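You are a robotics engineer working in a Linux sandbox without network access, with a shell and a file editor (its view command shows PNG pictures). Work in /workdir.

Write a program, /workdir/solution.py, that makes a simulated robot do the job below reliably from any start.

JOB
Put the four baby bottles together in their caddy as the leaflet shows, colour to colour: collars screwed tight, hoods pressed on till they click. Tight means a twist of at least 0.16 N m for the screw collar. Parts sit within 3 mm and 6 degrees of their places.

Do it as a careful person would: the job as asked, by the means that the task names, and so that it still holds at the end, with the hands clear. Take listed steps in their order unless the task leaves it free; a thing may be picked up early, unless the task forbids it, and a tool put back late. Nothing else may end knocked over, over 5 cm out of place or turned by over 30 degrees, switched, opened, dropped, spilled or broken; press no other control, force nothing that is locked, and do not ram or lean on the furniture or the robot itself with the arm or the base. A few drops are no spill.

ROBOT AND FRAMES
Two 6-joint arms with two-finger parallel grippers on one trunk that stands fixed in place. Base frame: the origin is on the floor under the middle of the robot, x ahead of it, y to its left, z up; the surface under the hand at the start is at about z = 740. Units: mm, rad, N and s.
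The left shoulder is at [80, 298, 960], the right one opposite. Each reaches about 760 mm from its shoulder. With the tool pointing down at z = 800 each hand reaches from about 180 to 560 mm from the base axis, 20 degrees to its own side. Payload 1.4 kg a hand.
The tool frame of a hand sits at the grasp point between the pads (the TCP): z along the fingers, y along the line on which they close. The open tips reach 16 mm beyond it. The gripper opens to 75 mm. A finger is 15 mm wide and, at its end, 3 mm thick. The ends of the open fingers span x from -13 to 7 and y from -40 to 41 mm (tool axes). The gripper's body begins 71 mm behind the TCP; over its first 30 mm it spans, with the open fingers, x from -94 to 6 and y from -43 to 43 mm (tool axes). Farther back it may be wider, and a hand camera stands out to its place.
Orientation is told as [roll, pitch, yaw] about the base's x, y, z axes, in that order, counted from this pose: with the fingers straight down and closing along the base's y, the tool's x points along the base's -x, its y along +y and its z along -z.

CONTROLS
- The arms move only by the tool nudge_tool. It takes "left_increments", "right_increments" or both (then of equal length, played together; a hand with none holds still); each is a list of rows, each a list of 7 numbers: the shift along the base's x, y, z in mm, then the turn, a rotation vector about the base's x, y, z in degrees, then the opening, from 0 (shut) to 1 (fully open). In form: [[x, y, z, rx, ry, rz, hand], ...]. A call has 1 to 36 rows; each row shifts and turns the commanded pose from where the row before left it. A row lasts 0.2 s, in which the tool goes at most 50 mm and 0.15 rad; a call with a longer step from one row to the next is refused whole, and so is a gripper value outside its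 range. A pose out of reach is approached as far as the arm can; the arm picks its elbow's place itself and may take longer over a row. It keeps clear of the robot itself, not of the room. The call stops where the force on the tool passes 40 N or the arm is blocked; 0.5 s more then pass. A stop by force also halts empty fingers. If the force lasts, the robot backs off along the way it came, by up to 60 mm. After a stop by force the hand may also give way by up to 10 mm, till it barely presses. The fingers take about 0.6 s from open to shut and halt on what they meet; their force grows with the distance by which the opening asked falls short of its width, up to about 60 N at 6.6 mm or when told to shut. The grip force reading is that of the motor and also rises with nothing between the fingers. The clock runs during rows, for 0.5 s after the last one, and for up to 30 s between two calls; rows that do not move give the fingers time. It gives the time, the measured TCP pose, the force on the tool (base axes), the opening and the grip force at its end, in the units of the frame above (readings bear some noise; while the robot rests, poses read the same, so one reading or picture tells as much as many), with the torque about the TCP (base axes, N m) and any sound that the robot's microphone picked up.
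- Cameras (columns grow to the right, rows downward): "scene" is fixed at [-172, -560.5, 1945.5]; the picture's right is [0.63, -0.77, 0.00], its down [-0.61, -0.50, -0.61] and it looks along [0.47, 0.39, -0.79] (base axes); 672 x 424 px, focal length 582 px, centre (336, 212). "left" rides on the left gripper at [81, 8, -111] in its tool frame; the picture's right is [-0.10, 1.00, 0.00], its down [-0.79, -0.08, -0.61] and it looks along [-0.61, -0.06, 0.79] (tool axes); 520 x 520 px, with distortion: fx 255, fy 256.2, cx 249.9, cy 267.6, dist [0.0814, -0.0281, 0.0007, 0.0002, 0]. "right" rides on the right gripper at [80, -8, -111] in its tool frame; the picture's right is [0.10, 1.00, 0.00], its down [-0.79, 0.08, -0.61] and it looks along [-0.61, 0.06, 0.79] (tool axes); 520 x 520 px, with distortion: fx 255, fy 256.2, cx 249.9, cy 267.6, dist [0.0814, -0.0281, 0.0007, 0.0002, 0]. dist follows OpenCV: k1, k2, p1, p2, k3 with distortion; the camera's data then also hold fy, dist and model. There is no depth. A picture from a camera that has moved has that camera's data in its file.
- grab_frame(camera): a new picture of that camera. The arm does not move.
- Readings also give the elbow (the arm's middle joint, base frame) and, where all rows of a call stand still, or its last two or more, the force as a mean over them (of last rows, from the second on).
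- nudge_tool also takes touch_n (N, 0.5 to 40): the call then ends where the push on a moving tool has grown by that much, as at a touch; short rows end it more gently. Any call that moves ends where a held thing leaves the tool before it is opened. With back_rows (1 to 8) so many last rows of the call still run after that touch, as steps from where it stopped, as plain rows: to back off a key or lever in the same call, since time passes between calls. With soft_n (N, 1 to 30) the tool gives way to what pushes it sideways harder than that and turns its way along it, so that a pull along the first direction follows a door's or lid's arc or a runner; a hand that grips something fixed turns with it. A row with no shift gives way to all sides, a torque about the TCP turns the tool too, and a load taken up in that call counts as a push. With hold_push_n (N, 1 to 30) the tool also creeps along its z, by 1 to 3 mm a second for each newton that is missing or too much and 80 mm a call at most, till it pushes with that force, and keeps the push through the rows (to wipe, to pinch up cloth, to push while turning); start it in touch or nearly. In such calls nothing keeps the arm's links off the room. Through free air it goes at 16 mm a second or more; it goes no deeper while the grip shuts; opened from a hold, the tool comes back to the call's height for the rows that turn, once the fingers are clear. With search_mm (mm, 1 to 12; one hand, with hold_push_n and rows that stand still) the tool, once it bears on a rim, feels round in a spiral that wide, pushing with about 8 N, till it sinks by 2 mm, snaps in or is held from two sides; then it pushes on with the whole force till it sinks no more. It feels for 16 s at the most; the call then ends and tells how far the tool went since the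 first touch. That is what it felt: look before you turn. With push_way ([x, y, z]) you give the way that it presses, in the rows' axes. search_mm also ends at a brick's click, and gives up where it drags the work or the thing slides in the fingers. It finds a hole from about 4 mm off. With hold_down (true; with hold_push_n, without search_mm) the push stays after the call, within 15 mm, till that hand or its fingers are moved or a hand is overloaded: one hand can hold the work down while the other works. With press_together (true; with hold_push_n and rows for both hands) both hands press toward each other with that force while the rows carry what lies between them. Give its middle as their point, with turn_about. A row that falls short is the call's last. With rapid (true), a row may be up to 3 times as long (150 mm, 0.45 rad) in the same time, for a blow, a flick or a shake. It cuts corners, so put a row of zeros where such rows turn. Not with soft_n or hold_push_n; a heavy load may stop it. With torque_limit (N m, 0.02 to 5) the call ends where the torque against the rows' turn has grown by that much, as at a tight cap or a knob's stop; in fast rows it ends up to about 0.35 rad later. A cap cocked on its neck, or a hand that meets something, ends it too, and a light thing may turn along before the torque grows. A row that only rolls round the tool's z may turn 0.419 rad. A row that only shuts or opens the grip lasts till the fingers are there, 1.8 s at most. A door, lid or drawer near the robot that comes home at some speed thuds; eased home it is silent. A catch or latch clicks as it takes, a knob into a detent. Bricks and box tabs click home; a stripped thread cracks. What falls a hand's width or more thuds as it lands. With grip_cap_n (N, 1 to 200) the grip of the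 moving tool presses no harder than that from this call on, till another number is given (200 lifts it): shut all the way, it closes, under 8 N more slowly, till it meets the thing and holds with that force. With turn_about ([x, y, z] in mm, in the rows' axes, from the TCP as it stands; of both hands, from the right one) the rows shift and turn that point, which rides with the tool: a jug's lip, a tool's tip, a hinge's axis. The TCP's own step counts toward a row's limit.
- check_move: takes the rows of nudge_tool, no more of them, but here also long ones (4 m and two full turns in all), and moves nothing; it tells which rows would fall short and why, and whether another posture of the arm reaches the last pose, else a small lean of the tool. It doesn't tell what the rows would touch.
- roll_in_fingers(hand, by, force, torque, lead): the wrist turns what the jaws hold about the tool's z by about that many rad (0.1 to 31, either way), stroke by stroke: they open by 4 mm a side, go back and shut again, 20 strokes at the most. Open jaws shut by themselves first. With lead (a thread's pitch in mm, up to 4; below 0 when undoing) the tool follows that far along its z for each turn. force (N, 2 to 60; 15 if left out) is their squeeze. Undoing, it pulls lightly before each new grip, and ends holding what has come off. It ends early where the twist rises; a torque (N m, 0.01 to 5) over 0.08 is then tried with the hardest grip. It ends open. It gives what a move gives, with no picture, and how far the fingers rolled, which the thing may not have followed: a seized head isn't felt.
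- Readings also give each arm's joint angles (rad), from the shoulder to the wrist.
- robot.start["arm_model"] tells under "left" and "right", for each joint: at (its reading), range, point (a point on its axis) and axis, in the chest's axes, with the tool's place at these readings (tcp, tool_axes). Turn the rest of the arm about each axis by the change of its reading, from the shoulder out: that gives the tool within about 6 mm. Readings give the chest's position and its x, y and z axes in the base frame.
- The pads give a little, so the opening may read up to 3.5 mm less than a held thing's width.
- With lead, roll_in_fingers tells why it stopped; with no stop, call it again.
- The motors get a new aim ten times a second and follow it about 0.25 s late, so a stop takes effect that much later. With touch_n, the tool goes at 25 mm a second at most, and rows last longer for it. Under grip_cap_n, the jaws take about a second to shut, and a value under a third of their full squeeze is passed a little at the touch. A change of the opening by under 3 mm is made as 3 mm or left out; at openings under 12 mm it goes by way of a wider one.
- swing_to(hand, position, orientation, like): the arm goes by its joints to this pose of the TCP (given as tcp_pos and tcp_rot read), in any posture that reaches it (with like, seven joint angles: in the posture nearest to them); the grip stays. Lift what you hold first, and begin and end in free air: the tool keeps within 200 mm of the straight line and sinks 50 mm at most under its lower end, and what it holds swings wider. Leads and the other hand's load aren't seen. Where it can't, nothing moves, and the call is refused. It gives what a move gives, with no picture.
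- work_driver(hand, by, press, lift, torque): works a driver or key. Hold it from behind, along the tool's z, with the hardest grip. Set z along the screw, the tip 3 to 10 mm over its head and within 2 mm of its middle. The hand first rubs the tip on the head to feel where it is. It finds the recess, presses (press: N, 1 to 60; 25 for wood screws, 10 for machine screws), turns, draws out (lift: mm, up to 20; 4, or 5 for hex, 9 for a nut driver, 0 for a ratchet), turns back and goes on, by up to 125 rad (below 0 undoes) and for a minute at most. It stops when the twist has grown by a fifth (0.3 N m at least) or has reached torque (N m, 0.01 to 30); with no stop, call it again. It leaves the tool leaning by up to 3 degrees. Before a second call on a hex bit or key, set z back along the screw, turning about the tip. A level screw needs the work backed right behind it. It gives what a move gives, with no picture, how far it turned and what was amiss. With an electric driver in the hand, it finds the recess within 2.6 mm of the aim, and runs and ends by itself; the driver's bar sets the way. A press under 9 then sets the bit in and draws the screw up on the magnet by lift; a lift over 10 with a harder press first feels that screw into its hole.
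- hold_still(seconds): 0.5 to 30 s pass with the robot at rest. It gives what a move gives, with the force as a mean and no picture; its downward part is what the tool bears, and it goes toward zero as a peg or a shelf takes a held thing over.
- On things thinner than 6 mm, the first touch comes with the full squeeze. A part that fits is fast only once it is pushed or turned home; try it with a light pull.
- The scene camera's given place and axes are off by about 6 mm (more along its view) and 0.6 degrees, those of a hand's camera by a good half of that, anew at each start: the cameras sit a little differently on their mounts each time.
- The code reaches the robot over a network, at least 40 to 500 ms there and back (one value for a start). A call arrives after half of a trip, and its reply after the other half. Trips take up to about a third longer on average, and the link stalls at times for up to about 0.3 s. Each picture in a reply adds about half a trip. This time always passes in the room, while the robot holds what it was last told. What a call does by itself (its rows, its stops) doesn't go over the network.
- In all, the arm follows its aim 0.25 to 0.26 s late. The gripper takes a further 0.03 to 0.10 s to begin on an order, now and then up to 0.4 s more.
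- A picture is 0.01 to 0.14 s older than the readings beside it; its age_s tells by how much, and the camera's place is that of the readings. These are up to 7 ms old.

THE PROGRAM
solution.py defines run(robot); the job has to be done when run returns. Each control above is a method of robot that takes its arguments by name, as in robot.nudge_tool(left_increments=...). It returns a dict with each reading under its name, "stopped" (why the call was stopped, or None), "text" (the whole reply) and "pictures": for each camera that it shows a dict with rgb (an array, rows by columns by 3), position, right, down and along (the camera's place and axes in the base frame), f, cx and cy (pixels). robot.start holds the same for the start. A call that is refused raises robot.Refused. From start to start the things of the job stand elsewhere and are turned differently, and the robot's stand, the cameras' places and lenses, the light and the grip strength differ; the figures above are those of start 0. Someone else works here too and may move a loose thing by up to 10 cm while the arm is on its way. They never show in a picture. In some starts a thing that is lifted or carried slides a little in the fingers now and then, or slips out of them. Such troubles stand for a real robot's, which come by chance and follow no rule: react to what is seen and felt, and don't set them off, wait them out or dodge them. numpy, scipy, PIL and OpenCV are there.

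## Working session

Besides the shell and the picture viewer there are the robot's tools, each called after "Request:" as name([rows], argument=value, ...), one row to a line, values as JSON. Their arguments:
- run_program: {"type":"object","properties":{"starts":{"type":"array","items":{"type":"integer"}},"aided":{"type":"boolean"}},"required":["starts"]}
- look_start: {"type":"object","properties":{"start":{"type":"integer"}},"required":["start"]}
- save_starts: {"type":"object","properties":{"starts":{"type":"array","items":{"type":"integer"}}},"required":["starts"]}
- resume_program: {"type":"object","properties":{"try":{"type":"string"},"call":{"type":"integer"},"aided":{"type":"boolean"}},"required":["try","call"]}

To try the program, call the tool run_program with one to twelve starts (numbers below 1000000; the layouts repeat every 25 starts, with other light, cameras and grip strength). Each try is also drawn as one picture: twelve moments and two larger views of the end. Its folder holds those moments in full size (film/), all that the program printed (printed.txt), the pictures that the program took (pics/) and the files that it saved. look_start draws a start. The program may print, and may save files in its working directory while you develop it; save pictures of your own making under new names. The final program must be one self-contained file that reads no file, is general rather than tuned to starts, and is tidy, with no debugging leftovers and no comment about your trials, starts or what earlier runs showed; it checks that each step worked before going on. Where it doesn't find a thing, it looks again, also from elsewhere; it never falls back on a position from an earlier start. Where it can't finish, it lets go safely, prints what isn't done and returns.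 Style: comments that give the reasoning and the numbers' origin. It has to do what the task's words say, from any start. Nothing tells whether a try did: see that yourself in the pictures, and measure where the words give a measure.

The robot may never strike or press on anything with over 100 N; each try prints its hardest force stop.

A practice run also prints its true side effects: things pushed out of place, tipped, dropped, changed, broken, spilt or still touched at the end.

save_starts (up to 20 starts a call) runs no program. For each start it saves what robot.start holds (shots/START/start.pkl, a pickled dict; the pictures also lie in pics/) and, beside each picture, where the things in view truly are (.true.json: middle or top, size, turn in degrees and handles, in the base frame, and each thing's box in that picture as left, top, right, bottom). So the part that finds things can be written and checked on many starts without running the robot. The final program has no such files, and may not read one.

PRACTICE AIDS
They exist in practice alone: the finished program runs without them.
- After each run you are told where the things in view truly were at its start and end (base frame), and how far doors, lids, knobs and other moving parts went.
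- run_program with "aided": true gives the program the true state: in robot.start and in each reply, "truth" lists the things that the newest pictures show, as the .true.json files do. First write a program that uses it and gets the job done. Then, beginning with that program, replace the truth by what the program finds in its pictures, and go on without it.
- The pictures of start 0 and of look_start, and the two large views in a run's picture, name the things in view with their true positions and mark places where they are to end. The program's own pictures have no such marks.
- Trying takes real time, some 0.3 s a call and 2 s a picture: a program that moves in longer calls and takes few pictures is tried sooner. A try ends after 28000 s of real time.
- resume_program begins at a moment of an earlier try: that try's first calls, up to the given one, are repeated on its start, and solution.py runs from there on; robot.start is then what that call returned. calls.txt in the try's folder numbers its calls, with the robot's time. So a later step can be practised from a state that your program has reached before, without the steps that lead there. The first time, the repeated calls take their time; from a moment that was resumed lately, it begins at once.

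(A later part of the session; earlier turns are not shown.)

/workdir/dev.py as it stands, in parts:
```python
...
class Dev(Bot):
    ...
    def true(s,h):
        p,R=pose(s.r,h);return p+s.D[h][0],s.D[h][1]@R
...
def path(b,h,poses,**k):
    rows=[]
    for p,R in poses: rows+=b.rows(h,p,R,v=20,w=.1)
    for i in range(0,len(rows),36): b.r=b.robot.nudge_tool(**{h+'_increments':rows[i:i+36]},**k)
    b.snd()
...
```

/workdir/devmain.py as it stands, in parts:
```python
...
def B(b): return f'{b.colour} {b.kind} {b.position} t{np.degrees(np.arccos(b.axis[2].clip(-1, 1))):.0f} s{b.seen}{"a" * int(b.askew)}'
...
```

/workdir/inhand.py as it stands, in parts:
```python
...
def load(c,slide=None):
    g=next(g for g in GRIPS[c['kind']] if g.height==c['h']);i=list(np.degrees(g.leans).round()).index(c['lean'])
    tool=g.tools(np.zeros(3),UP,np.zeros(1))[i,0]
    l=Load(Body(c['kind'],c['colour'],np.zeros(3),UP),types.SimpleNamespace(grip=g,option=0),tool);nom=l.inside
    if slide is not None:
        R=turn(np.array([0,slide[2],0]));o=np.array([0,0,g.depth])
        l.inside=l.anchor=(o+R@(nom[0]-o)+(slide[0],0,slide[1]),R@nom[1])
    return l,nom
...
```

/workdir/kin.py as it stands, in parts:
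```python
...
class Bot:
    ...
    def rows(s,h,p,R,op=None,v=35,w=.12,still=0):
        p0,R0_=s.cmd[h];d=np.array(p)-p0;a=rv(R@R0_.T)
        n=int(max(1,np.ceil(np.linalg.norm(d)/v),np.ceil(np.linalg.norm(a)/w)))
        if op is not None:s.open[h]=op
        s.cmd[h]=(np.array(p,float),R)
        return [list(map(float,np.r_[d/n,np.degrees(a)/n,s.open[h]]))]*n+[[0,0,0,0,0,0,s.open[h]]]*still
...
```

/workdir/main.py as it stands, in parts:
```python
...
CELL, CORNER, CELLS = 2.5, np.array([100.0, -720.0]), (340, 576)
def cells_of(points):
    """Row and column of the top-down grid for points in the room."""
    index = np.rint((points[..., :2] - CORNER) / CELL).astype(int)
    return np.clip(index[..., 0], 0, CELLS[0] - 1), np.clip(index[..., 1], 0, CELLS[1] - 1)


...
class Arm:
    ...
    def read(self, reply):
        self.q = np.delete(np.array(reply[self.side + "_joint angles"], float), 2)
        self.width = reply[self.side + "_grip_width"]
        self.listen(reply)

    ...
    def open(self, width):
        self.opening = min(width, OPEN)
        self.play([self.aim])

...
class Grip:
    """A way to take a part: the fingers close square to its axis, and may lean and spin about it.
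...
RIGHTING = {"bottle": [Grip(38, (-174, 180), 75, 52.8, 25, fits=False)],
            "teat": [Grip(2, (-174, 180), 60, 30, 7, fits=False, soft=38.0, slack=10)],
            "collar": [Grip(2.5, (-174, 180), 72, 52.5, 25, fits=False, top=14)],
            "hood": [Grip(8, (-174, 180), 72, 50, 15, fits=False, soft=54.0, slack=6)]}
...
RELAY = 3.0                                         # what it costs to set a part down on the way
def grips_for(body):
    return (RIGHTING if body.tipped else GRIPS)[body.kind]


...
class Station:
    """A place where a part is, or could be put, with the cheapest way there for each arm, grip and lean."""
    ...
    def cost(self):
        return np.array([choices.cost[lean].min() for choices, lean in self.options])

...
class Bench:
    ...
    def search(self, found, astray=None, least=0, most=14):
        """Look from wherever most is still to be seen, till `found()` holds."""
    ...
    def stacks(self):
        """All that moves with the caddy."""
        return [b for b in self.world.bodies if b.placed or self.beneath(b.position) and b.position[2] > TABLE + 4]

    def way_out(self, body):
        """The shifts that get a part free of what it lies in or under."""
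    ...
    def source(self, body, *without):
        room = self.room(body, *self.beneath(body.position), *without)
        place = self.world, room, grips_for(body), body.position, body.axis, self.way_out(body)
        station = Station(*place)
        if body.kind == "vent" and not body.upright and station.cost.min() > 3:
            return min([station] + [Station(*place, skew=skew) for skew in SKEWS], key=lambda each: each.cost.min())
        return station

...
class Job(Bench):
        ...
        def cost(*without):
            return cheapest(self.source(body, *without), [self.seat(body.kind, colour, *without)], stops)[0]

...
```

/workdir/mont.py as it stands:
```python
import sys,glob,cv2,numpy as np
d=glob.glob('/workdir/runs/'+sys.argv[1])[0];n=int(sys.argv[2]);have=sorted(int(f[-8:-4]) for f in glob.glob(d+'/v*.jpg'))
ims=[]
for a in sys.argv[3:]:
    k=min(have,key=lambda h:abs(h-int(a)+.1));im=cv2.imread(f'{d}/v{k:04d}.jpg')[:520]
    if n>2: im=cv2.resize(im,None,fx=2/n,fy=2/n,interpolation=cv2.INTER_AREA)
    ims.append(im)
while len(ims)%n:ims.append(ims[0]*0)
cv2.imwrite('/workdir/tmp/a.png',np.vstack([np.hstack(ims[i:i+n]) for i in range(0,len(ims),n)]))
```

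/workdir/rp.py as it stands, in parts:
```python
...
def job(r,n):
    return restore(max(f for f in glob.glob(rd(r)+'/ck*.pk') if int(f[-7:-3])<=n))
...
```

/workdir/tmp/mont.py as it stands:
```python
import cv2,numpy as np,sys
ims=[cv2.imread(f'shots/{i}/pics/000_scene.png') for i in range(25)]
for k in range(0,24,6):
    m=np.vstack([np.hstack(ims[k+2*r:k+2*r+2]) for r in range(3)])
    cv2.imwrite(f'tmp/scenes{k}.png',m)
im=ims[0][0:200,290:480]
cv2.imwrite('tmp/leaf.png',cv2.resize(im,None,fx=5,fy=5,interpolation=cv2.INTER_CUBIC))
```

```bash
cd /workdir; for d in runs/05[2369]_* runs/06[1-3]_*; do [ -f $d/log.txt ] && grep -H "UNSEEN" $d/log.txt | awk -v r=$(basename $d) '{n++; a=a" "$2} END{if(n)print r,n,a}' | cut -c1-150; done; grep -n "def caddy_pose" -A14 src/4_room.py; W=250 ./lg 063_start26 745 790 | head -40
```

```text
052_start11 1  2931
052_start13 3  372 995 2586
052_start14 3  1964 1978 2000
052_start15 5  198 200 406 815 818
052_start20 6  226 229 814 1986 1988 1991
052_start8 31  56 259 262 266 270 273 275 278 281 284 288 291 294 297 300 302 306 308 333 335 2445 2448 2524 2531 2552 2564 2640 2649 2652 2725 2800
052_start9 9  171 438 636 639 641 2121 2181 2320 2326
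053_start10 25  223 237 241 242 245 249 253 256 260 263 267 271 275 276 279 283 284 285 286 287 288 291 292 293 294
053_start12 8  281 284 995 2292 2410 2422 2425 2429
053_start14 1  578
053_start16 4  278 2144 2214 2293
053_start17 16  182 205 207 210 213 779 781 784 787 791 794 799 803 2115 2124 2196
053_start19 15  199 222 224 226 232 251 695 697 699 819 821 944 982 988 1903
053_start21 48  158 160 163 165 168 172 178 180 183 188 191 197 203 206 212 216 219 222 225 231 236 242 248 254 257 263 269 275 282 288 294 300 308 31
053_start22 2  309 312
056_start1 9  431 2556 2562 2578 2586 2961 3151 3164 3232
056_start10 4  3073 3161 3174 3300
056_start15 1  228
056_start16 3  2517 2942 3114
056_start17 20  165 192 194 197 201 444 749 751 754 756 759 761 764 767 770 893 2388 2394 2480 2488
056_start22 6  312 315 2973 2980 2984 3172
056_start23 4  276 941 943 977
056_start24 5  866 2946 3129 3133 3211
056_start3 7  861 864 902 904 951 992 994
056_start4 11  211 217 295 297 895 2988 2992 3081 3096 3111 3126
056_start6 1  185
061_start24 6  2761 2767 2778 2868 2915 2925
062_start26 1  283
062_start29 1  233
062_start40 2  188 260
062_start41 9  372 892 2148 2151 2351 2357 2367 2378 2381
062_start46 4  156 160 2426 2434
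063_start26 7  124 465 641 678 685 728 765
063_start35 10  302 307 826 832 834 953 955 1969 1977 1986
063_start40 6  157 240 243 397 2355 2358
063_start43 27  289 292 295 299 302 306 308 312 315 318 321 325 327 332 335 418 420 804 2873 2885 2892 2900 2904 2909 2924 3101 3168
063_start47 12  410 588 590 593 596 602 605 2555 2692 2698 2708 2838
28:def caddy_pose(cups):
29-    """The caddy's middle and heading (its x runs along the cups), from the cups' positions."""
30-    way = (np.arange(4) - 1.5) @ cups
31-    return pose(about(2, np.arctan2(way[1], way[0])), np.r_[cups.mean(0)[:2], TABLE])
32-
33-
34-def plate_of(caddy):
35-    return apply(caddy, CORNERS * PLATE)
36-
37-
38-def towed(caddy, cup, shifts):
39-    """Where the caddy gets when the bottle at this place is shifted.  That spins in its cup, so the caddy trails.
40-
41-    Its weight rubs on the table at some 85 mm from its middle, on the mean.
42-    """
 747 1525 look l n6 | +teal bottle [525.4 200.8 747.6] t0 s81 T [10.6 3.2 0.4] tilt 0 | +tan teat [523.3 200.2 850.3] t1 s2 T [12.7 3.8 -0.3] tilt 0
 747 1525 == fit teat real 809 wait 607
 747 1525 seated True [-2.1 -0.5 102.7] tan teat [523.3 200.2 850.3] t1 s2
 747 1525 seated True [-2.1 -0.5 102.7] tan teat [523.3 200.2 850.3] t1 s2
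 747 1525 == fit teat real 809 wait 607
 747 1525 search
 747 1525 take grip 4.5 lean 48.0 open 52 cost 2.6 0.5 seat [513. 121.2 849.] [0. 0. 1.]
 748 1531 approach right tan teat [745.9 -344.5 739.8] t1 s64 q [-11. 143. 53. 28. 130. -32.]
 750 1536 look r n2 | +tan teat [745.9 -344.5 739.8] t1 s65 T [13.1 3.5 0.2] tilt 0
 753 1541 look r n1 | +tan teat [745.9 -344.5 739.8] t1 s66 T [13.1 3.5 0.2] tilt 0
 755 1544 look r n0 | -tan teat [745.9 -344.5 739.8] t1 s66 T [13.1 3.5 0.2] tilt 0
 759 1554 settle 4 off [-0.2 -1. 0.6]
 760 1554 look r n0 | -tan teat [745.9 -344.5 739.8] t1 s66 T [13.1 3.5 0.2] tilt 0
 761 1556 shut 26.7 3.4
 762 1558 line [-1.6 -1. -86.4] w 22.5
 763 1558 look r n0 load ok in [10.2 -0.7 14.9] a-54.2 w22.5 at [743.1 -346.7 755.2] T [14.1 7.7 -4.1] tilt 6 0.70/38 0.91/48 | Xtan teat [745.9 -344.5 739.8] t1 s66 T [11.3 5.5 11.3] tilt 6
 763 1558 put q [74. 81. 140. -10. 142. -16.] [513. 121.2 849.] [0. 0. 1.]
 765 1565 look r n3 sig [0.2 0.3 0.3] load UNSEEN in [10.2 -0.7 14.9] a-54.2 w22.5 at [510.9 118.2 878.1] T [21.1 17.8 -1.1] tilt 0 0.91/48 - | +pink bottle [512.9 121.2 747.5] t0 s82 T [10.1 3.8 0.5] tilt 0
 767 1569 !! stopped in row 5 (right hand): the held thing left the tool; the commanded pose is now the measured one ['heard: thud']
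 767 1569 TROUBLE the right arm stopped: stopped in row 5 (right hand): the held thing left the tool; the commanded pose is now the measured one
 769 1571 == fit teat real 829 wait 624
 769 1571 search
 772 1576 look r n7
 774 1580 look r n5
 777 1591 look l n7
 779 1595 look l n6
 779 1595 == fit teat real 840 wait 631
 779 1595 search
 779 1595 STAND_UP tan teat [725.9 153.6 760.6] t115 s2a
 779 1595 inspect [725.9 153.6 760.6]
 781 1614 look l n4
 783 1617 look l n4
 783 1617 TROUBLE there is no way to stand the tan teat up
 783 1617 == fit teat real 862 wait 637
 783 1617 search
 783 1617 STAND_UP tan teat [725.8 153.6 761.] t117 s4a
 783 1617 inspect [725.8 153.6 761.]
 785 1634 look l n4
 787 1639 look l n7
 787 1639 TROUBLE there is no way to stand the tan teat up
```

```bash
cd /workdir; cat > tmp/m14.py <<'E'
import re,glob,os,sys,collections
kind=sys.argv[1];rows=[]
for d in sorted(glob.glob('/workdir/runs/0[4-9]*')):
    if int(os.path.basename(d)[:3])<int(sys.argv[2]) or not os.path.exists(d+'/log.txt'):continue
    T=open(d+'/log.txt').read()
    for seg in re.split(r'(?=\n *\d+ +\d+ +take grip)',T)[1:]:
        m=re.search(r'(\d+) +\d+ +take grip (\S+) lean (\S+).*?(seat|RELAY)',seg);a=re.search(r'approach (\w+) \w+ (\w+) \[(.*?)\] t(\d+)',seg)
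        if not a or a[2]!=kind:continue
        head=seg.split('== fit')[0];sh=re.search(r'shut (\S+) (\S+)',head)
        if not sh:continue
        ws=[float(x) for x in re.findall(r'load \w+ .*? w([\d.]+)',head)]
        out='LEFT' if 'left the tool' in head else 'TROUBLE' if 'TROUBLE' in head else 'ok'
        if out=='ok' and m[4]=='seat':
            s=re.search(r'seated (True|False)',seg);out='ok' if s and s[1]=='True' else 'cock' if s else '?'
        rows.append((os.path.basename(d),int(m[1]),float(m[2]),float(m[3]),m[4],int(a[4]),float(sh[1]),float(sh[2]),ws[:1],ws[-1:],out,'SLID' in head))
C=collections.defaultdict(collections.Counter)
for r in rows:C[r[2],r[3],r[4]][r[10]]+=1
for k in sorted(C):print(k,dict(C[k]))
for r in rows:
    if r[10] not in('ok',) or r[9] and r[6]-r[9][0]>2.5:print(*r)
E
./py tmp/m14.py teat 52
```

```text
(2.0, -66.0, 'RELAY') {'TROUBLE': 2}
(2.0, 18.0, 'RELAY') {'TROUBLE': 1}
(2.0, 84.0, 'RELAY') {'ok': 5}
(2.0, 120.0, 'RELAY') {'ok': 1}
(2.0, 132.0, 'RELAY') {'ok': 1}
(4.5, -24.0, 'seat') {'?': 1}
(4.5, -6.0, 'seat') {'ok': 1}
(4.5, 6.0, 'RELAY') {'ok': 8}
(4.5, 6.0, 'seat') {'ok': 1, 'TROUBLE': 1}
(4.5, 12.0, 'RELAY') {'ok': 1}
(4.5, 12.0, 'seat') {'ok': 16}
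(4.5, 18.0, 'seat') {'cock': 13, 'ok': 25, '?': 1}
(4.5, 24.0, 'seat') {'cock': 12, 'ok': 24, '?': 4, 'TROUBLE': 1}
(4.5, 30.0, 'seat') {'ok': 18, 'cock': 7, 'TROUBLE': 1}
(4.5, 36.0, 'seat') {'ok': 10, 'cock': 4, 'TROUBLE': 1}
(4.5, 42.0, 'seat') {'cock': 5, 'ok': 5, 'TROUBLE': 1, '?': 1}
(4.5, 48.0, 'seat') {'ok': 9, 'LEFT': 1, 'cock': 1}
(4.5, 54.0, 'seat') {'ok': 1}
(26.0, 48.0, 'RELAY') {'ok': 8}
(26.0, 54.0, 'RELAY') {'ok': 9, 'TROUBLE': 1}
052_start10 370 4.5 18.0 seat 0 28.2 7.6 [27.6] [31.8] cock False
052_start10 454 4.5 36.0 seat 0 28.2 3.3 [25.5] [25.5] ok False
052_start11 45 4.5 6.0 RELAY 0 29.2 3.9 [25.1] [25.1] ok False
052_start11 397 4.5 18.0 seat 0 28.3 14.9 [25.2] [25.2] ok False
052_start11 441 4.5 42.0 seat 1 28.2 10.3 [27.2] [27.2] cock False
052_start11 485 4.5 24.0 seat 14 31.5 10.5 [32.2] [32.2] cock False
052_start11 639 26.0 54.0 RELAY 0 10.0 4.5 [7.4] [7.4] ok False
052_start11 663 4.5 18.0 seat 0 25.6 7.6 [25.7] [25.7] cock False
052_start13 378 4.5 18.0 seat 0 29.1 4.0 [26.0] [26.0] cock False
052_start13 431 4.5 30.0 seat 0 28.6 4.9 [25.7] [25.7] cock False
052_start13 454 4.5 36.0 seat 15 30.9 13.9 [31.7] [31.7] cock False
052_start14 427 4.5 18.0 seat 0 28.4 3.4 [25.6] [25.6] ok False
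052_start14 477 4.5 30.0 seat 0 23.6 14.6 [] [] TROUBLE False
052_start14 489 4.5 30.0 seat 0 27.6 7.9 [27.2] [27.2] cock False
052_start15 393 4.5 18.0 seat 0 27.8 6.7 [27.5] [27.5] cock False
052_start20 350 4.5 24.0 seat 0 28.1 3.4 [25.5] [25.5] ok False
052_start20 400 4.5 42.0 seat 0 26.7 14.0 [25.2] [25.2] cock False
052_start8 478 4.5 18.0 seat 0 27.6 8.8 [26.7] [26.7] cock False
052_start8 549 4.5 30.0 seat 0 27.6 1.3 [25.2] [25.2] cock False
052_start9 335 4.5 18.0 seat 0 29.2 3.4 [26.2] [26.2] cock False
052_start9 363 4.5 24.0 seat 0 26.0 8.6 [25.8] [25.8] cock False
053_start12 289 4.5 12.0 seat 0 27.7 10.9 [26.4] [24.8] ok False
053_start12 364 4.5 18.0 seat 0 28.4 4.1 [25.7] [25.7] cock False
053_start14 382 4.5 36.0 seat 0 27.6 7.7 [27.2] [27.2] cock False
053_start14 419 4.5 42.0 seat 20 27.6 3.7 [25.2] [25.2] cock False
053_start14 451 4.5 42.0 seat 0 28.0 3.6 [25.6] [25.2] TROUBLE False
053_start14 481 4.5 24.0 seat 0 28.4 10.9 [27.2] [27.2] cock False
053_start16 335 4.5 18.0 seat 0 28.7 3.2 [25.9] [25.9] ok False
053_start17 398 4.5 30.0 seat 0 27.2 7.6 [26.8] [26.8] cock False
053_start17 428 4.5 36.0 seat 0 27.4 10.1 [26.5] [26.5] cock False
053_start19 288 4.5 6.0 seat 0 24.3 0.5 [] [] TROUBLE False
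053_start19 301 4.5 18.0 seat 0 24.7 13.2 [24.7] [24.7] cock False
053_start19 358 4.5 24.0 seat 19 27.7 7.0 [27.4] [27.4] cock False
053_start22 491 4.5 30.0 seat 0 28.4 3.7 [25.6] [25.6] ok False
055_start12 122 2.0 84.0 RELAY 114 34.3 3.8 [30.7] [30.7] ok False
056_start1 372 4.5 18.0 seat 0 28.8 3.5 [24.9] [24.9] ok False
056_start1 489 4.5 18.0 seat 0 28.8 4.0 [25.8] [25.8] cock False
056_start10 401 4.5 24.0 seat 0 27.9 7.5 [27.3] [24.9] cock False
056_start10 440 4.5 24.0 seat 0 27.0 5.0 [27.0] [27.0] cock False
056_start10 472 4.5 36.0 seat 0 29.4 3.2 [25.8] [25.8] ok False
056_start10 506 4.5 42.0 seat 17 28.2 3.0 [31.8] [31.8] cock False
056_start16 602 4.5 30.0 seat 0 26.9 7.3 [25.5] [25.5] cock False
056_start17 377 4.5 30.0 seat 0 27.2 7.7 [26.8] [26.8] cock False
056_start17 406 4.5 24.0 seat 14 27.2 7.5 [31.7] [31.7] cock False
056_start22 395 4.5 24.0 seat 0 26.8 10.4 [25.9] [25.9] cock False
056_start22 421 4.5 42.0 seat 14 29.3 5.8 [29.3] [31.3] cock False
056_start22 445 4.5 24.0 seat 10 32.0 7.6 [32.0] [32.0] cock False
056_start22 472 4.5 24.0 seat 11 32.5 7.1 [32.5] [32.5] cock False
056_start23 325 4.5 12.0 seat 0 28.8 4.1 [25.7] [25.7] ok False
056_start23 391 4.5 24.0 seat 0 28.8 3.4 [25.4] [25.4] ok False
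056_start24 469 4.5 30.0 seat 0 28.5 3.2 [25.5] [25.5] ok False
056_start3 298 4.5 12.0 seat 0 28.6 3.1 [24.8] [24.8] ok False
056_start3 319 4.5 12.0 seat 0 29.4 3.8 [26.7] [26.2] ok False
056_start3 342 4.5 18.0 seat 0 28.9 3.2 [25.9] [25.9] ok False
056_start4 392 4.5 12.0 seat 0 28.3 3.2 [25.5] [25.5] ok False
058_start24 524 4.5 24.0 seat 0 30.0 7.0 [30.0] [29.6] ? True
058_start24 552 4.5 36.0 seat 0 31.8 6.6 [31.8] [31.8] TROUBLE False
058_start24 599 2.0 18.0 RELAY 53 31.8 6.8 [31.8] [31.8] TROUBLE False
058_start24 623 4.5 24.0 seat 0 26.6 5.7 [26.6] [26.3] ? False
058_start24 673 4.5 24.0 seat 0 26.6 10.2 [25.9] [25.9] TROUBLE False
058_start24 705 4.5 -24.0 seat 0 28.1 8.9 [27.4] [25.5] ? False
058_start24 787 26.0 54.0 RELAY 0 9.2 6.6 [9.2] [9.2] TROUBLE False
058_start24 815 4.5 42.0 seat 0 28.5 8.9 [27.4] [27.4] ? False
058_start24 858 2.0 -66.0 RELAY 114 34.8 3.6 [31.8] [31.8] TROUBLE False
058_start24 893 4.5 6.0 RELAY 0 29.2 2.9 [25.5] [25.5] ok False
058_start24 913 4.5 24.0 seat 0 27.8 11.6 [25.9] [25.9] ? False
058_start24 951 2.0 132.0 RELAY 116 35.5 3.5 [32.9] [32.9] ok False
058_start24 972 2.0 -66.0 RELAY 116 29.2 12.2 [27.8] [27.8] TROUBLE False
058_start24 1029 4.5 24.0 seat 0 27.4 8.9 [26.6] [26.6] ? False
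059_start24 565 26.0 48.0 RELAY 0 10.0 4.0 [7.4] [7.4] ok False
061_start24 591 26.0 54.0 RELAY 0 9.6 5.2 [7.0] [7.0] ok False
062_start35 334 4.5 18.0 seat 0 28.0 3.6 [25.4] [25.4] ? False
062_start46 362 4.5 18.0 seat 0 27.9 7.7 [27.4] [27.4] cock False
062_start46 411 4.5 18.0 seat 0 28.1 12.2 [26.8] [26.8] cock False
062_start46 436 4.5 18.0 seat 0 28.8 4.0 [24.8] [24.9] ok False
062_start46 459 4.5 18.0 seat 16 31.9 7.8 [32.2] [32.2] cock False
063_start26 111 4.5 6.0 RELAY 0 28.6 10.8 [25.6] [25.6] ok False
063_start26 448 4.5 18.0 seat 0 27.3 7.1 [26.9] [26.9] cock False
063_start26 529 4.5 30.0 seat 14 26.0 5.7 [26.0] [26.0] cock False
063_start26 665 4.5 48.0 seat 1 28.1 4.0 [25.4] [25.4] ok False
063_start26 747 4.5 48.0 seat 1 26.7 3.4 [22.5] [22.5] LEFT False
063_start35 360 4.5 24.0 seat 0 28.0 3.1 [25.4] [25.4] cock False
063_start35 386 4.5 36.0 seat 0 27.8 7.8 [27.4] [27.4] cock False
063_start40 357 4.5 12.0 seat 0 28.5 3.9 [25.7] [25.7] ok False
063_start40 383 4.5 18.0 seat 0 29.4 3.9 [26.4] [26.4] ok False
063_start40 406 4.5 24.0 seat 0 27.3 9.4 [26.4] [26.4] cock False
063_start40 435 4.5 30.0 seat 0 28.8 3.6 [25.1] [25.1] ok False
063_start47 565 4.5 48.0 seat 0 32.2 7.9 [31.7] [31.7] cock False
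063_start47 615 4.5 36.0 seat 21 28.8 3.5 [25.9] [25.9] ok False
```

```bash
cd /workdir; cat >> tmp/m14.py <<'E'
print('----')
C=collections.defaultdict(collections.Counter)
for r in rows:
    if r[2]==4.5 and r[4]=='seat' and r[9]:C[round(r[9][0]*2)/2 if r[9][0]<29 else 31][r[10]]+=1
for k in sorted(C):print(k,dict(C[k]))
E
./py tmp/m14.py teat 52 | sed -n '/----/,$p'; cat tmp/m12.py; cat src/5_arm.py | sed -n 95,225p
```

```text
----
22.5 {'LEFT': 1}
24.5 {'cock': 1, 'ok': 1}
25.0 {'ok': 10, 'cock': 4, 'TROUBLE': 1}
25.5 {'ok': 19, 'cock': 5, '?': 2}
26.0 {'cock': 6, 'ok': 12, 'TROUBLE': 1, '?': 1}
26.5 {'ok': 14, 'cock': 3, '?': 2}
27.0 {'ok': 21, 'cock': 9}
27.5 {'ok': 16, 'cock': 4, '?': 1}
28.0 {'ok': 3}
31 {'cock': 10, 'ok': 14, '?': 1, 'TROUBLE': 1}
from rp import *
import re
rows=[]
V=lambda s:np.array(s.split(),float)
for f in sorted(glob.glob('runs/05[0-6]*/log.txt')):
    d=f[:-8]
    try:Q={q[0]:q for q in map(eval,open(d+'/q.txt'))}
    except Exception:continue
    L=open(f).read().split('\n');seat=False;last=None
    for i,l in enumerate(L):
        if ' take grip' in l: seat='seat' in l; pend=True;g=l.split();grip=g[4];lean=g[6];last=None
        m=re.search(r'load ok in \[([^\]]*)\] a(\S+) w(\S+) at \[([^\]]*)\] true-est \[([^\]]*)\] tilt ([\d.]+).*\| .\w+ bottle \[([^\]]*)\] t\d+ s\d+ true-est \[([^\]]*)\]',l)
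        if m:last=(int(l.split()[0]),m)
        m=re.search(r'\| ([+\-X])(\w+) teat \[([^\]]*)\] t(\d+) s([12])a? true-est \[([^\]]*)\] tilt ([\d.]+)$',l)
        if m and seat and pend and 'load' not in l and '== fit' in L[i+1] and last:
            pend=False;n,k=last;_,side,q,w=Q[n][:4]
            T=chain(side,np.array(q))[0];h=T[:3,0]*(1,1,0);h=unit(h);s=np.cross(UP,h)   # h: towards the camera's side
            e=V(k[5])-V(k[8]);off=V(k[4])+V(k[5])-V(k[7])-V(k[8]);fin=V(m[3])+V(m[6])-V(k[7])-V(k[8])
            rows.append((f[5:16],n,side[0],grip,np.degrees(np.arcsin(T[:3,2]@h)),float(k[3]),e@h,e@s,off@h,off@s,off[2]-101.5,float(k[6]),float(m[7]),fin@h,fin@s))
import collections
for g in sorted({r[3] for r in rows}):
    R=[r for r in rows if r[3]==g];A=np.array([r[4:] for r in R]);b=A[:,8]>5
    print('grip',g,len(R),'bad',b.sum(),'mean',A.mean(0),'\n sd',A.std(0))
    for r in R:
        if r[12]>5:print('  ',*r[:3],np.array(r[4:]))
    o=np.hypot(A[:,4],A[:,5])
    for lo,hi in (0,1),(1,1.5),(1.5,2),(2,2.5),(2.5,9):print('   off',lo,hi,((o>=lo)&(o<hi)).sum(),((o>=lo)&(o<hi)&b).sum())
    for lo,hi in (-90,-20),(-20,-5),(-5,5),(5,20),(20,32),(32,90):
        k=(A[:,0]>=lo)&(A[:,0]<hi)
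        if k.any():print('   lean',lo,hi,k.sum(),(k&b).sum(),A[k,2:4].mean(0))
A=np.array([r[4:] for r in rows if r[3]=='4.5' and abs(r[8])<8 and abs(r[9])<8])
for name,X in ('const',np.ones((len(A),1))),('lean',np.c_[np.ones(len(A)),A[:,0]+27]),('w',np.c_[np.ones(len(A)),A[:,1]-27]),('both',np.c_[np.ones(len(A)),A[:,0]+27,A[:,1]-27]):
    c=np.linalg.lstsq(X,A[:,2],rcond=None)[0];print(name,c,(A[:,2]-X@c).std())
print('w hist',np.histogram(A[:,1],np.arange(23,36)))
b=A[:,8]>5
for lo,hi in (-9,-3),(-3,-2),(-2,-1),(-1,0),(0,1),(1,9):
    k=(A[:,4]>=lo)&(A[:,4]<hi);print('h off',lo,hi,k.sum(),(k&b).sum())
for lo,hi in (9,10.6),(10.6,11.6),(11.6,12.6),(12.6,20):
    k=(A[:,6]>=lo)&(A[:,6]<hi);print('z',lo,hi,k.sum(),(k&b).sum())
            slack = np.where(moving, self.sag + FRICTION * np.sign(q - goal), slack)
            goal, self.pushed = np.where(moving, q, goal), bend(self.side, q, force)
            aims.append(goal + slack + self.pushed)
        return self.play(aims, **options)

    def joints(self, tools):
        path = np.array([self.world.joints(self.side, tool) for tool in tools])
        if (margins(path) < (.01, .01, .12, .01, .01, .01)).any():
            raise Trouble("a place is out of reach")
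        return path

    def must(self, stop):
        if stop:
            raise Trouble(f"the {self.side} arm stopped: {stop}")

    def straight(self, goal, step):
        """The postures on a straight way to a pose, `step` mm to a row."""
        distance, angle = gap(self.tool, goal)
        return self.joints(between(self.tool, goal, 1 + int(max(distance / step, angle / .06))))

    def line(self, goal, step=10.0):
        self.must(self.follow(self.straight(goal, step)))

    def haul(self, goal):
        """Drag what is held to a pose.  Its friction bends the arm by 10 to 30 mm, so each leg aims ahead by as much."""
        way, path = unit(goal[:3, 3] - self.tool[:3, 3]), self.straight(goal, 4)
        for leg in np.array_split(path, 1 + len(path) // 3) + [path[-1:]] * 2:
            torques = way @ levers(self.side, self.q)[:3] / 1000
            force = (self.aim - self.q - self.sag) @ torques / (torques / STIFFNESS @ torques)
            self.must(self.play(leg + self.sag + np.clip(force, 0, 10) * torques / STIFFNESS))

    def near(self, goal, sideways, height):
        error = self.tool[:3, 3] - goal[:3, 3]
        return norm(error[:2]) < sideways and abs(error[2]) < height and gap(self.tool, goal)[1] < .015

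    def settle(self, goal, sideways=1.3, height=1.3, step=8.0):
        """Go to a pose through free air, and try again till the readings agree.  Each try scatters by 0.6 mm."""
        before = np.inf
        for _ in range(5):
            if self.near(goal, sideways, height):
                break
            path = self.straight(goal, step)
            self.must(self.play(np.vstack([path, path[-1] + ROCKING]) + self.sag))
            error = gap(self.tool, goal)[0]
            # In free air each try halves the error, and the shoulder stays within twice its friction.
            if error > max(7, .8 * before) and abs(self.aim - self.q)[:2].max() > 2 * FRICTION[1]:
                self.sag = np.zeros(6)
                self.relax()
                self.must("something is in the way")
            before = error
            sag = self.sag + .5 * (path[-1] - self.q)
            self.sag = np.clip(sag, -.02, .02)
            if (sag != self.sag).any():             # more than any sag: the aim is not where it was thought to be
                self.aim, self.aim_known = self.aim - (sag - self.sag), False

    def leave(self):
        """Draw the fingers off what they are round, as far as the arm can."""
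        back, self.back = self.back, None
        if back is None:
            return
        shifts = np.array([.05, .12, .22, .35, .5, .67, .84, 1])[:, None] * back + 2 * UP
        path = np.array([self.world.joints(self.side, tool) for tool in shifted(self.tool, shifts)])
        path = path[np.cumprod((margins(path) > (.01, .01, .18, .01, .01, .01)).all(1)) > 0]
        if len(path):
            self.follow(path)

    def relax(self):
        """Take the strain out of the arm, so that it does not jump when the fingers open."""
        self.pushed = np.zeros(6)
        self.play([self.q + self.sag])

    def open(self, width):
        self.opening = min(width, OPEN)
        self.play([self.aim])

    def shut(self, force):
        self.opening = 0.0
        self.play([self.aim], grip_cap_n=force)

    def find_aim(self):
        """Rows are steps from the last aim, which is only roughly known at the start and after a stop."""
        tool = chain(self.side, self.q)[0]
        try:
            self.read(self.robot.swing_to(
                hand=self.side, position=tool[:3, 3].tolist(), like=np.insert(self.q, 2, 0).tolist(),
                orientation=Rotation.from_matrix(tool[:3, :3] @ DOWN).as_euler("xyz").tolist()))
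        except self.robot.Refused:
            return
        self.aim, self.aim_known, self.sag = solve_chain(self.side, tool), True, np.zeros(6)

    def route(self, goal, room):
        """Postures from here to the goal: up, across and down, as low as the room allows."""
        load = self.load.body.points(self.load.inside) if self.load else np.zeros((0, 3))
        width = max(self.width, self.opening)
        points = np.vstack([hand_points(self.side, width)[0], load])
        ends = np.array([self.q, goal])
        lowest = apply(self.world.tool(self.side, ends), points)[..., 2].min(1) - TABLE
        best, best_lack = None, np.inf
        for level in (0, 70, 105, 135, 165, 195, 225, 255, 290):
            corners = [ends[0], *(raised(q, max(0, level - low)) for q, low in zip(ends, lowest)), ends[1]]
            path = np.vstack([np.linspace(a, b, 2 + int(abs(b - a).max() / .015)) for a, b in zip(corners, corners[1:])])
            tools = self.world.tool(self.side, path)
            clear = room.clearance(self.side, path, width, load)
            distance, angle = gap(tools[1:], tools[:-1])
            way = np.r_[0, np.cumsum(np.maximum(distance, 290 * np.maximum(angle, abs(np.diff(path, axis=0)).max(1))))]
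            # 25 mm from everything, but for the two ends, which may lie nearer to things.
            wanted = np.minimum.reduce([np.full(len(way), 25), clear[0] - 3 + way / 8, clear[-1] - 3 + (way[-1] - way) / 8])
            lack = (wanted - clear).max()
            if lack < best_lack - 2:
                best, best_lack = (path, way), lack
            if lack <= 0:
                break
        path, way = best
        marks = [0.0]                               # 34 mm to a row, easing in and out
        while marks[-1] < way[-1]:
            marks.append(marks[-1] + min(34, 10 + .6 * marks[-1], 5 + .4 * (way[-1] - marks[-1])))
        return np.stack([np.interp(marks[1:] or marks, way, column) for column in path.T], 1)

    def travel(self, goal, room):
        """Go through free air to a posture."""
        self.must(self.follow(self.route(goal, room)))
        if not self.aim_known:
            self.find_aim()

    def park(self, room):
        """Wait high up at the arm's own side, out of the other's way."""
        if not self.parked:
            self.opening = OPEN
            self.travel(np.array([-.87, .05, 1.7, 1.25, np.pi / 2, 0]), room)
            self.parked = True
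```

```bash
cd /workdir; sed -e "s#runs/05\[0-6\]\*#runs/06*#" tmp/m12.py > tmp/m12b.py; echo "cols: tilt_out w  e_h e_s  off_h off_s z  tilt0 tilt1 fin_h fin_s"; ./py tmp/m12b.py
```

```text
cols: tilt_out w  e_h e_s  off_h off_s z  tilt0 tilt1 fin_h fin_s
grip 4.5 33 bad 3 mean [-27.15  26.85  -0.97  -0.09   0.48  -0.1   11.81   0.91   1.42  -0.9    0.03] 
 sd [10.04  1.61  1.08  0.77  1.25  0.78  1.11  0.71  4.51  2.57  1.41]
   062_start46 383 l [-20.55  27.4   -0.91   0.38   1.15  -0.18  11.5    1.    16.     4.23   4.44]
   063_start26 469 r [-24.65  26.9   -2.16  -0.01  -1.11  -0.59  11.5    2.    15.   -10.     3.01]
   063_start26 552 l [-33.54  26.    -1.13  -0.67  -0.77  -0.63  13.5    0.    16.   -10.2   -3.95]
   off 0 1 11 1
   off 1 1.5 9 2
   off 1.5 2 5 0
   off 2 2.5 6 0
   off 2.5 9 2 0
   lean -90 -20 28 3 [-1.02 -0.01]
   lean -20 -5 5 0 [-0.69 -0.53]
const [-0.97] 1.075605363301912
lean [-0.97  0.02] 1.05528210361747
w [-0.98 -0.02] 1.0749674952772073
both [-0.97  0.02 -0.02] 1.0546854359478275
w hist (array([ 0,  2,  7,  9, 13,  0,  0,  0,  0,  2,  0,  0]), array([23, 24, 25, 26, 27, 28, 29, 30, 31, 32, 33, 34, 35]))
h off -9 -3 0 0
h off -3 -2 0 0
h off -2 -1 4 1
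h off -1 0 9 1
h off 0 1 9 0
h off 1 9 11 1
z 9 10.6 8 0
z 10.6 11.6 14 2
z 11.6 12.6 6 0
z 12.6 20 5 1
```

```bash
cd /workdir; cat > tmp/t8.py <<'E'
from rp import *
j=job('063_start26',783)
for b in j.world.bodies:print(B(b),b.axis if b.tipped else '')
b=[b for b in j.world.bodies if b.tipped][0]
print(j.source(b).cost.min(),j.source(b,*j.stacks()).cost.min(),j.source(b,*[x for x in j.world.bodies if x is not b]).cost.min())
for wo in [],j.stacks():
  room=j.room(b,*wo)
  print([Station(j.world,room,grips_for(b),b.position,b.axis,j.way_out(b),skew=s).cost.min().round(1) for s in np.radians([0,-20,20,-42,42,-60,60,-75,75,90])])
E
./py tmp/t8.py; ./py mont.py 063_start26 3 772 779 783
```

```text
teal hood [391.93 302.83 740.12] t0 s65 
purple hood [425.17 213.48 739.94] t0 s104 
yellow hood [579.23 295.96 740.12] t0 s92 
teal collar [ 347.44 -148.52  739.86] t0 s77 
pink collar [ 471.62 -199.6   740.06] t0 s97 
pink hood [629.86 379.15 740.14] t0 s82 
purple collar [ 732.62 -255.19  739.85] t1 s78 
teal bottle [525.39 200.81 747.57] t0 s84 
pink bottle [513.01 121.19 747.49] t0 s86 
purple bottle [482.28 -42.39 747.42] t1 s77 
yellow bottle [495.56  38.81 747.58] t1 s92 
yellow collar [336.09  -9.51 739.97] t0 s25 
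tan teat [725.75 153.62 761.  ] t117 s4a [-0.86  0.24 -0.45]
inf inf inf
[np.float64(inf), np.float64(inf), np.float64(inf), np.float64(inf), np.float64(inf), np.float64(inf), np.float64(inf), np.float64(inf), np.float64(inf), np.float64(inf)]
[np.float64(inf), np.float64(inf), np.float64(inf), np.float64(inf), np.float64(inf), np.float64(inf), np.float64(inf), np.float64(inf), np.float64(inf), np.float64(inf)]
```

View /workdir/tmp/a.png

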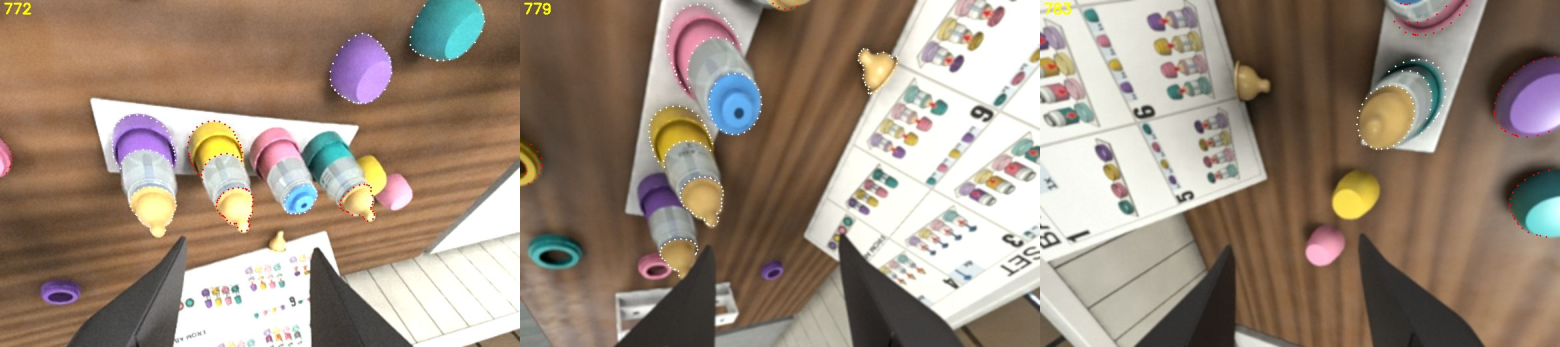

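```bash
cd /workdir; sed -n 1,27p src/4_room.py; sed -n 50,214p src/4_room.py
```

```text
# --------------------------------------------------------------------------- free space

CELL, CORNER, CELLS = 2.5, np.array([100.0, -720.0]), (340, 576)


def cells_of(points):
    """Row and column of the top-down grid for points in the room."""
    index = np.rint((points[..., :2] - CORNER) / CELL).astype(int)
    return np.clip(index[..., 0], 0, CELLS[0] - 1), np.clip(index[..., 1], 0, CELLS[1] - 1)


def footprint(points, canvas=None, value=1):
    canvas = np.zeros(CELLS, np.uint8) if canvas is None else canvas
    fill(canvas, ((points[..., :2] - CORNER) / CELL).reshape(-1, 2)[:, ::-1], value)
    return canvas


def distance_to(mask):
    return np.minimum(cv2.distanceTransform(1 - mask.astype(np.uint8), cv2.DIST_L2, 5), 1000) * CELL


def widened(mask, margin):
    """The mask grown by a margin in mm, or shrunk by a negative one."""
    return distance_to(mask) <= margin if margin > 0 else distance_to(mask == 0) > -margin


def swept(start, goal, margin):
    """The cells that the caddy passes between two poses, with a margin."""
    return widened(footprint(np.vstack([plate_of(start), plate_of(goal)])), margin)


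def rings_of(layers, position, axis, count=16):
    """For each solid of a body, the points of its profile's circles."""
    angles = np.linspace(0, 2 * np.pi, count, endpoint=False)
    for solid in solids_of(layers, position, axis):
        radius, height = solid.profile[1:-1].T[..., None]
        yield apply(solid.pose, np.stack([radius * np.cos(angles), radius * np.sin(angles), height + 0 * angles], -1))


class Ground:
    """The white things on the table that are no parts: the drying rack and the leaflet's board.

    A cell is clear of them once bare wood has been seen through it, at the table's level or at
    the level of the rack's top.
    """

    def __init__(self):
        self.points = np.stack(np.meshgrid(*(CORNER[i] + CELL * np.arange(CELLS[i]) for i in (0, 1)), indexing="ij"), -1)
        self.wood, self.pale = np.zeros((2, 2) + CELLS, bool)
        self.plates = np.zeros(CELLS, np.uint8)     # wherever the caddy's white base has stood
        self.table = np.ones(CELLS, bool)
        self.board = np.full(CELLS, 110, np.uint8)  # heights; till the table is known, a bottle may stand anywhere
        self.rack = np.eye(4)                       # its pose; inside the robot's stand till it is seen

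    def carve(self, view, camera, solids):
        covered = view.blank()
        for solid in solids:
            solid.paint(view, covered)
        usable = 1 - grow(covered, 3)
        wood, pale = (1 - grow(1 - view.wood, 1)) & usable, view.pale & usable
        for level, height in enumerate((3, RACK[2] - 8)):
            rows, columns = np.nonzero(self.table & ~self.wood[0] & ~self.wood[level])
            points = apply(inverse(camera), np.c_[self.points[rows, columns], np.full(len(rows), TABLE + height)])
            pixels = view.project(points)
            seen = view.shows(pixels) & (points[:, 2] > 30) & (norm(points) < 650)
            x, y = np.rint(pixels[seen]).astype(int).T
            self.wood[level, rows[seen], columns[seen]] |= wood[y, x] > 0
            self.pale[level, rows[seen], columns[seen]] |= pale[y, x] > 0

    def outline_table(self):
        _, labels, stats, _ = cv2.connectedComponentsWithStats(widened(self.wood[0], -15).astype(np.uint8))
        self.table = widened(footprint(self.points[labels == 1 + stats[1:, cv2.CC_STAT_AREA].argmax()]), 5)

    def outline_things(self):
        white = self.pale[0] & ~self.wood[0] & self.table & ~widened(self.plates, 8)
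        solid = widened(widened(white, 8), -8)
        # Only the board is over 110 mm across.  It faces the robot and leans back by some 40 degrees.
        board = solid & widened(widened(solid, -55), 80)
        depth = np.cumsum(widened(board, 3), 0) * CELL
        self.board = (np.minimum(24 * np.ceil(1.5 * depth / 24), 240) * (depth > 0)).astype(np.uint8)
        frame = widened(widened(white & ~self.wood[1] & ~board, -7), 7)
        if frame.any():
            self.fit_rack(frame, ~self.wood[0])

    def heights(self):
        heights = self.board.copy()
        for box in RACK_FOOT, RACK:
            footprint(apply(self.rack, CORNERS * box), heights, int(box[2]))
        return heights

    def fit_rack(self, frame, foot):
        """Lay the rack over the cells that its frame and its foot may cover.  What sticks out is left aside."""
        _, labels, stats, _ = cv2.connectedComponentsWithStats(widened(frame, 8).astype(np.uint8))
        inside = frame & (labels == 1 + stats[1:, cv2.CC_STAT_AREA].argmax())
        for _ in range(6):
            points = self.points[inside]
            way = np.linalg.eigh(np.cov(points.T))[1][:, 1]
            way = way if way @ self.rack[:2, 0] >= 0 else -way
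            self.rack = pose(about(2, np.arctan2(way[1], way[0])), np.r_[points.mean(0), TABLE])
            inside = foot & (footprint(apply(self.rack, CORNERS * (RACK_FOOT + 4))) > 0)

    def forget_rack(self):
        """The rack has moved, by 10 cm at the most: what was seen round it no longer holds."""
        near = widened(footprint(apply(self.rack, CORNERS * RACK_FOOT)), 105) & ~widened(self.board > 0, 10)
        self.wood[:, near] = self.pale[:, near] = False

    def off_rack(self, points):
        """The shortest level shifts from the rack's frame to these points."""
        own = apply(inverse(self.rack), points) * (1, 1, 0)
        return (own - own.clip(-RACK, RACK)) @ self.rack[:3, :3].T


def hand_points(side, width):
    """Points over the hand's surface (tool axes), the finger tips' first, and how many those are.

    The sizes are measured in the other hand's pictures.  A finger's back flares out to the body's width.
    """
    fingers = []
    for z in (16, 8, 0, -9, -18, -27, -35, -41, -46, -50, -60):
        back = np.interp(z, (-50, -41, -30, -10, 16), (-92, -60, -44, -24, -7.5))
        thick = np.interp(z, (-52, -15, 16), (22, 6, 3))
        for sign in (-1, 1):
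            fingers += [(x, sign * (width / 2 + thick), z) for x in np.linspace(back, 7.5, 3 if z > -30 else 4)]
            fingers += [(x, sign * width / 2, z) for x in (back, 7.5)]
    body = [(x, y, z) for x in (-94, -69, -44, -19, 6) for y in (-43, -14, 14, 43) for z in (-71, -101)]
    wrist = [(-44 + r * np.cos(a), r * np.sin(a), z) for r, z in ((36, -130), (42, -160), (42, -195))
             for a in np.arange(8) * np.pi / 4]
    camera = apply(MOUNT[side], np.array([(x, y, z) for x in (-18, 0, 18) for y in (-18, 18) for z in (1, -24)], float))
    points = np.vstack([fingers, body, wrist, camera, [(45, 0, -125), (15, 0, -125)]])
    return points, np.argmax(points[:, 2] < -30)


def wrist_points(side, postures):
    """Points over the two motors behind the wrist's centre and the end of the forearm."""
    _, axes, points = chain(side, postures)
    x, y = SIDE[side] * axes[..., 4, :], axes[..., 3, :]
    motors = [(a, b, c) for a in (38, 69, 100) for b in (-30, 0, 30) for c in (-30, 30)]
    motors += [(a, b, c) for a in (-30, 40) for b in (-36, 36) for c in (44, 74, 104)]
    back = unit(points[..., 2, :] - points[..., 3, :])
    forearm = [(a, b, 32) for a in (40, 80, 120) for b in (-32, 0, 32)]
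    return np.concatenate([apply(pose(np.stack([x, y, cross(x, y)], -1), points[..., 4, :]), np.array(motors, float)),
                           apply(pose(np.stack([back, y, cross(y, back)], -1), points[..., 3, :]), np.array(forearm, float))], -2)


class Room:
    """The distance to the nearest obstacle, up to FAR, for any point over the table."""

    FAR, LAYER = 30, 3.0

    def __init__(self, world, fixed, bodies, caddy, shunned):
        self.world, self.shunned = world, shunned
        pieces = [(np.array([(x, y) for x in (0, 135) for y in (-190, 190)]), 220)]     # the robot's trunk
        if caddy is not None:
            pieces.append((plate_of(caddy), PLATE[2]))
        for body in bodies:
            for rings in rings_of(body.layers, body.position, body.axis):
                pieces += [(pair, pair[..., 2].max() - TABLE) for pair in map(np.vstack, zip(rings, rings[1:]))]
        drawn = np.zeros(CELLS, np.uint8)
        for points, top in sorted(pieces, key=lambda piece: piece[1]):
            footprint(points, drawn, int(np.clip(4 * round(top / 4), 4, 252)))
        self.heights = np.maximum(fixed, drawn)
        levels = np.flatnonzero(np.bincount(self.heights.ravel()))[1:]
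        beside = [np.minimum(distance_to(self.heights >= level), self.FAR).astype(np.uint8) for level in levels]
        self.field = np.full((int((240 + self.FAR) / self.LAYER) + 2,) + CELLS, self.FAR, np.uint8)
        for index, layer in enumerate(self.field):
            for level, distance in zip(levels, beside):
                above = max(index * self.LAYER - level, 0)
                if above < self.FAR:
                    np.minimum(layer, cv2.LUT(distance, np.hypot(np.arange(256), above).clip(0, 255).astype(np.uint8)), layer)
                if above == 0:
                    break

    def distance(self, points):
        layer = np.clip(np.rint((points[..., 2] - TABLE) / self.LAYER).astype(int), 0, len(self.field) - 1)
        return self.field[(layer, *cells_of(points))].astype(float)

    def clearance(self, side, postures, width, load=None):
        """The least distance from the hand, its load and the wrist to anything, in each posture."""
        points, tips = hand_points(side, width)
        points = apply(self.world.tool(side, postures), points if load is None else np.vstack([points, load]))
        errors = self.world.errors[side]
        wrist = apply(self.world.ends(side, errors)[0], wrist_points(side, postures + self.world.rough_error(errors)))
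        points = np.concatenate([points, wrist], -2)
        height = points[..., 2] - TABLE
        height[..., :tips] *= 4                     # the tips have to work 3 mm over the table
        least = np.minimum(self.distance(points), height).min(-1)
        # The robot keeps five balls round the hand out of a box round its stand (fitted to check_move's
        # answers).  It goes by its aim, which lies up to 9 mm from the readings.
        core = apply(chain(side, postures)[0], np.array([(0, 0, 0), (-44, 0, -85), (-90, 0, -85), (80, 0, -110), -WRIST]))
        barred = norm(np.maximum(abs(core) - (165, 406, 848), 0)) < np.add((15, 75, 46, 18, 40), 9)
        return np.where(barred.any(-1), -1, least)
```

```bash
cd /workdir; cat > tmp/t8.py <<'E'
from rp import *
j=job('063_start26',783)
b=[b for b in j.world.bodies if b.tipped][0]
g=j.ground;r,c=cells_of(b.position)
print(g.board[r-2:r+22:2,c-16:c+17:4]);print(g.table[r-2:r+22:2,c].astype(int))
old=g.board.copy();depth=np.cumsum(old>0,0)*CELL
def tell(n):
    print(n,[j.source(b,*wo).cost.min().round(1) for wo in ([],j.stacks())])
g.board=0*old;tell('none')
for st in 4,8,12:
    h=1.5*depth;g.board=(np.minimum(np.where(h<=24,st*np.ceil(h/st),24*np.ceil(h/24)),240)).astype(np.uint8);tell(st)
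    for H in 6,9,12:
        RIGHTING['teat'].append(Grip(H,(-174,180),52,30,7,fits=False,soft=34.));tell((st,H));RIGHTING['teat'].pop()
E
./py tmp/t8.py; grep -h "leaflet\|board" shots/1/*scene*.true.json shots/1/pics/*scene*.true.json 2>/dev/null | head -3; ./py - <<'E'
import json,glob
f=glob.glob('/workdir/shots/1/**/*scene*.true.json',recursive=True)[0]
d=json.load(open(f));d=d if isinstance(d,list) else d.get('things',d)
print([t for t in d if not any(k in t['name'] for k in('bottle','vent','teat','collar'))])
E
```

```text
[[ 0  0  0  0  0  0  0  0  0]
 [ 0  0  0  0  0  0  0  0  0]
 [ 0  0  0  0  0  0  0  0  0]
 [ 0  0  0  0 24 24 24 24 24]
 [24 24 24 24 24 24 24 24 24]
 [24 24 24 24 24 24 24 24 24]
 [24 24 24 24 48 48 48 48 48]
 [48 48 48 48 48 48 48 48 48]
 [48 48 48 48 48 48 48 48 48]
 [48 48 48 48 72 72 72 72 72]
 [72 72 72 72 72 72 72 72 72]
 [72 72 72 72 72 72 72 72 72]]
[1 1 1 1 1 1 1 1 1 1 1 1]
none [np.float64(inf), np.float64(7.7)]
4 [np.float64(inf), np.float64(7.7)]
(4, 6) [np.float64(inf), np.float64(3.2)]
(4, 9) [np.float64(inf), np.float64(2.3)]
(4, 12) [np.float64(inf), np.float64(7.7)]
8 [np.float64(inf), np.float64(7.8)]
(8, 6) [np.float64(inf), np.float64(4.3)]
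(8, 9) [np.float64(inf), np.float64(2.3)]
(8, 12) [np.float64(inf), np.float64(7.8)]
12 [np.float64(inf), np.float64(7.8)]
(12, 6) [np.float64(inf), np.float64(7.8)]
(12, 9) [np.float64(inf), np.float64(2.9)]
(12, 12) [np.float64(inf), np.float64(7.8)]
[]
```

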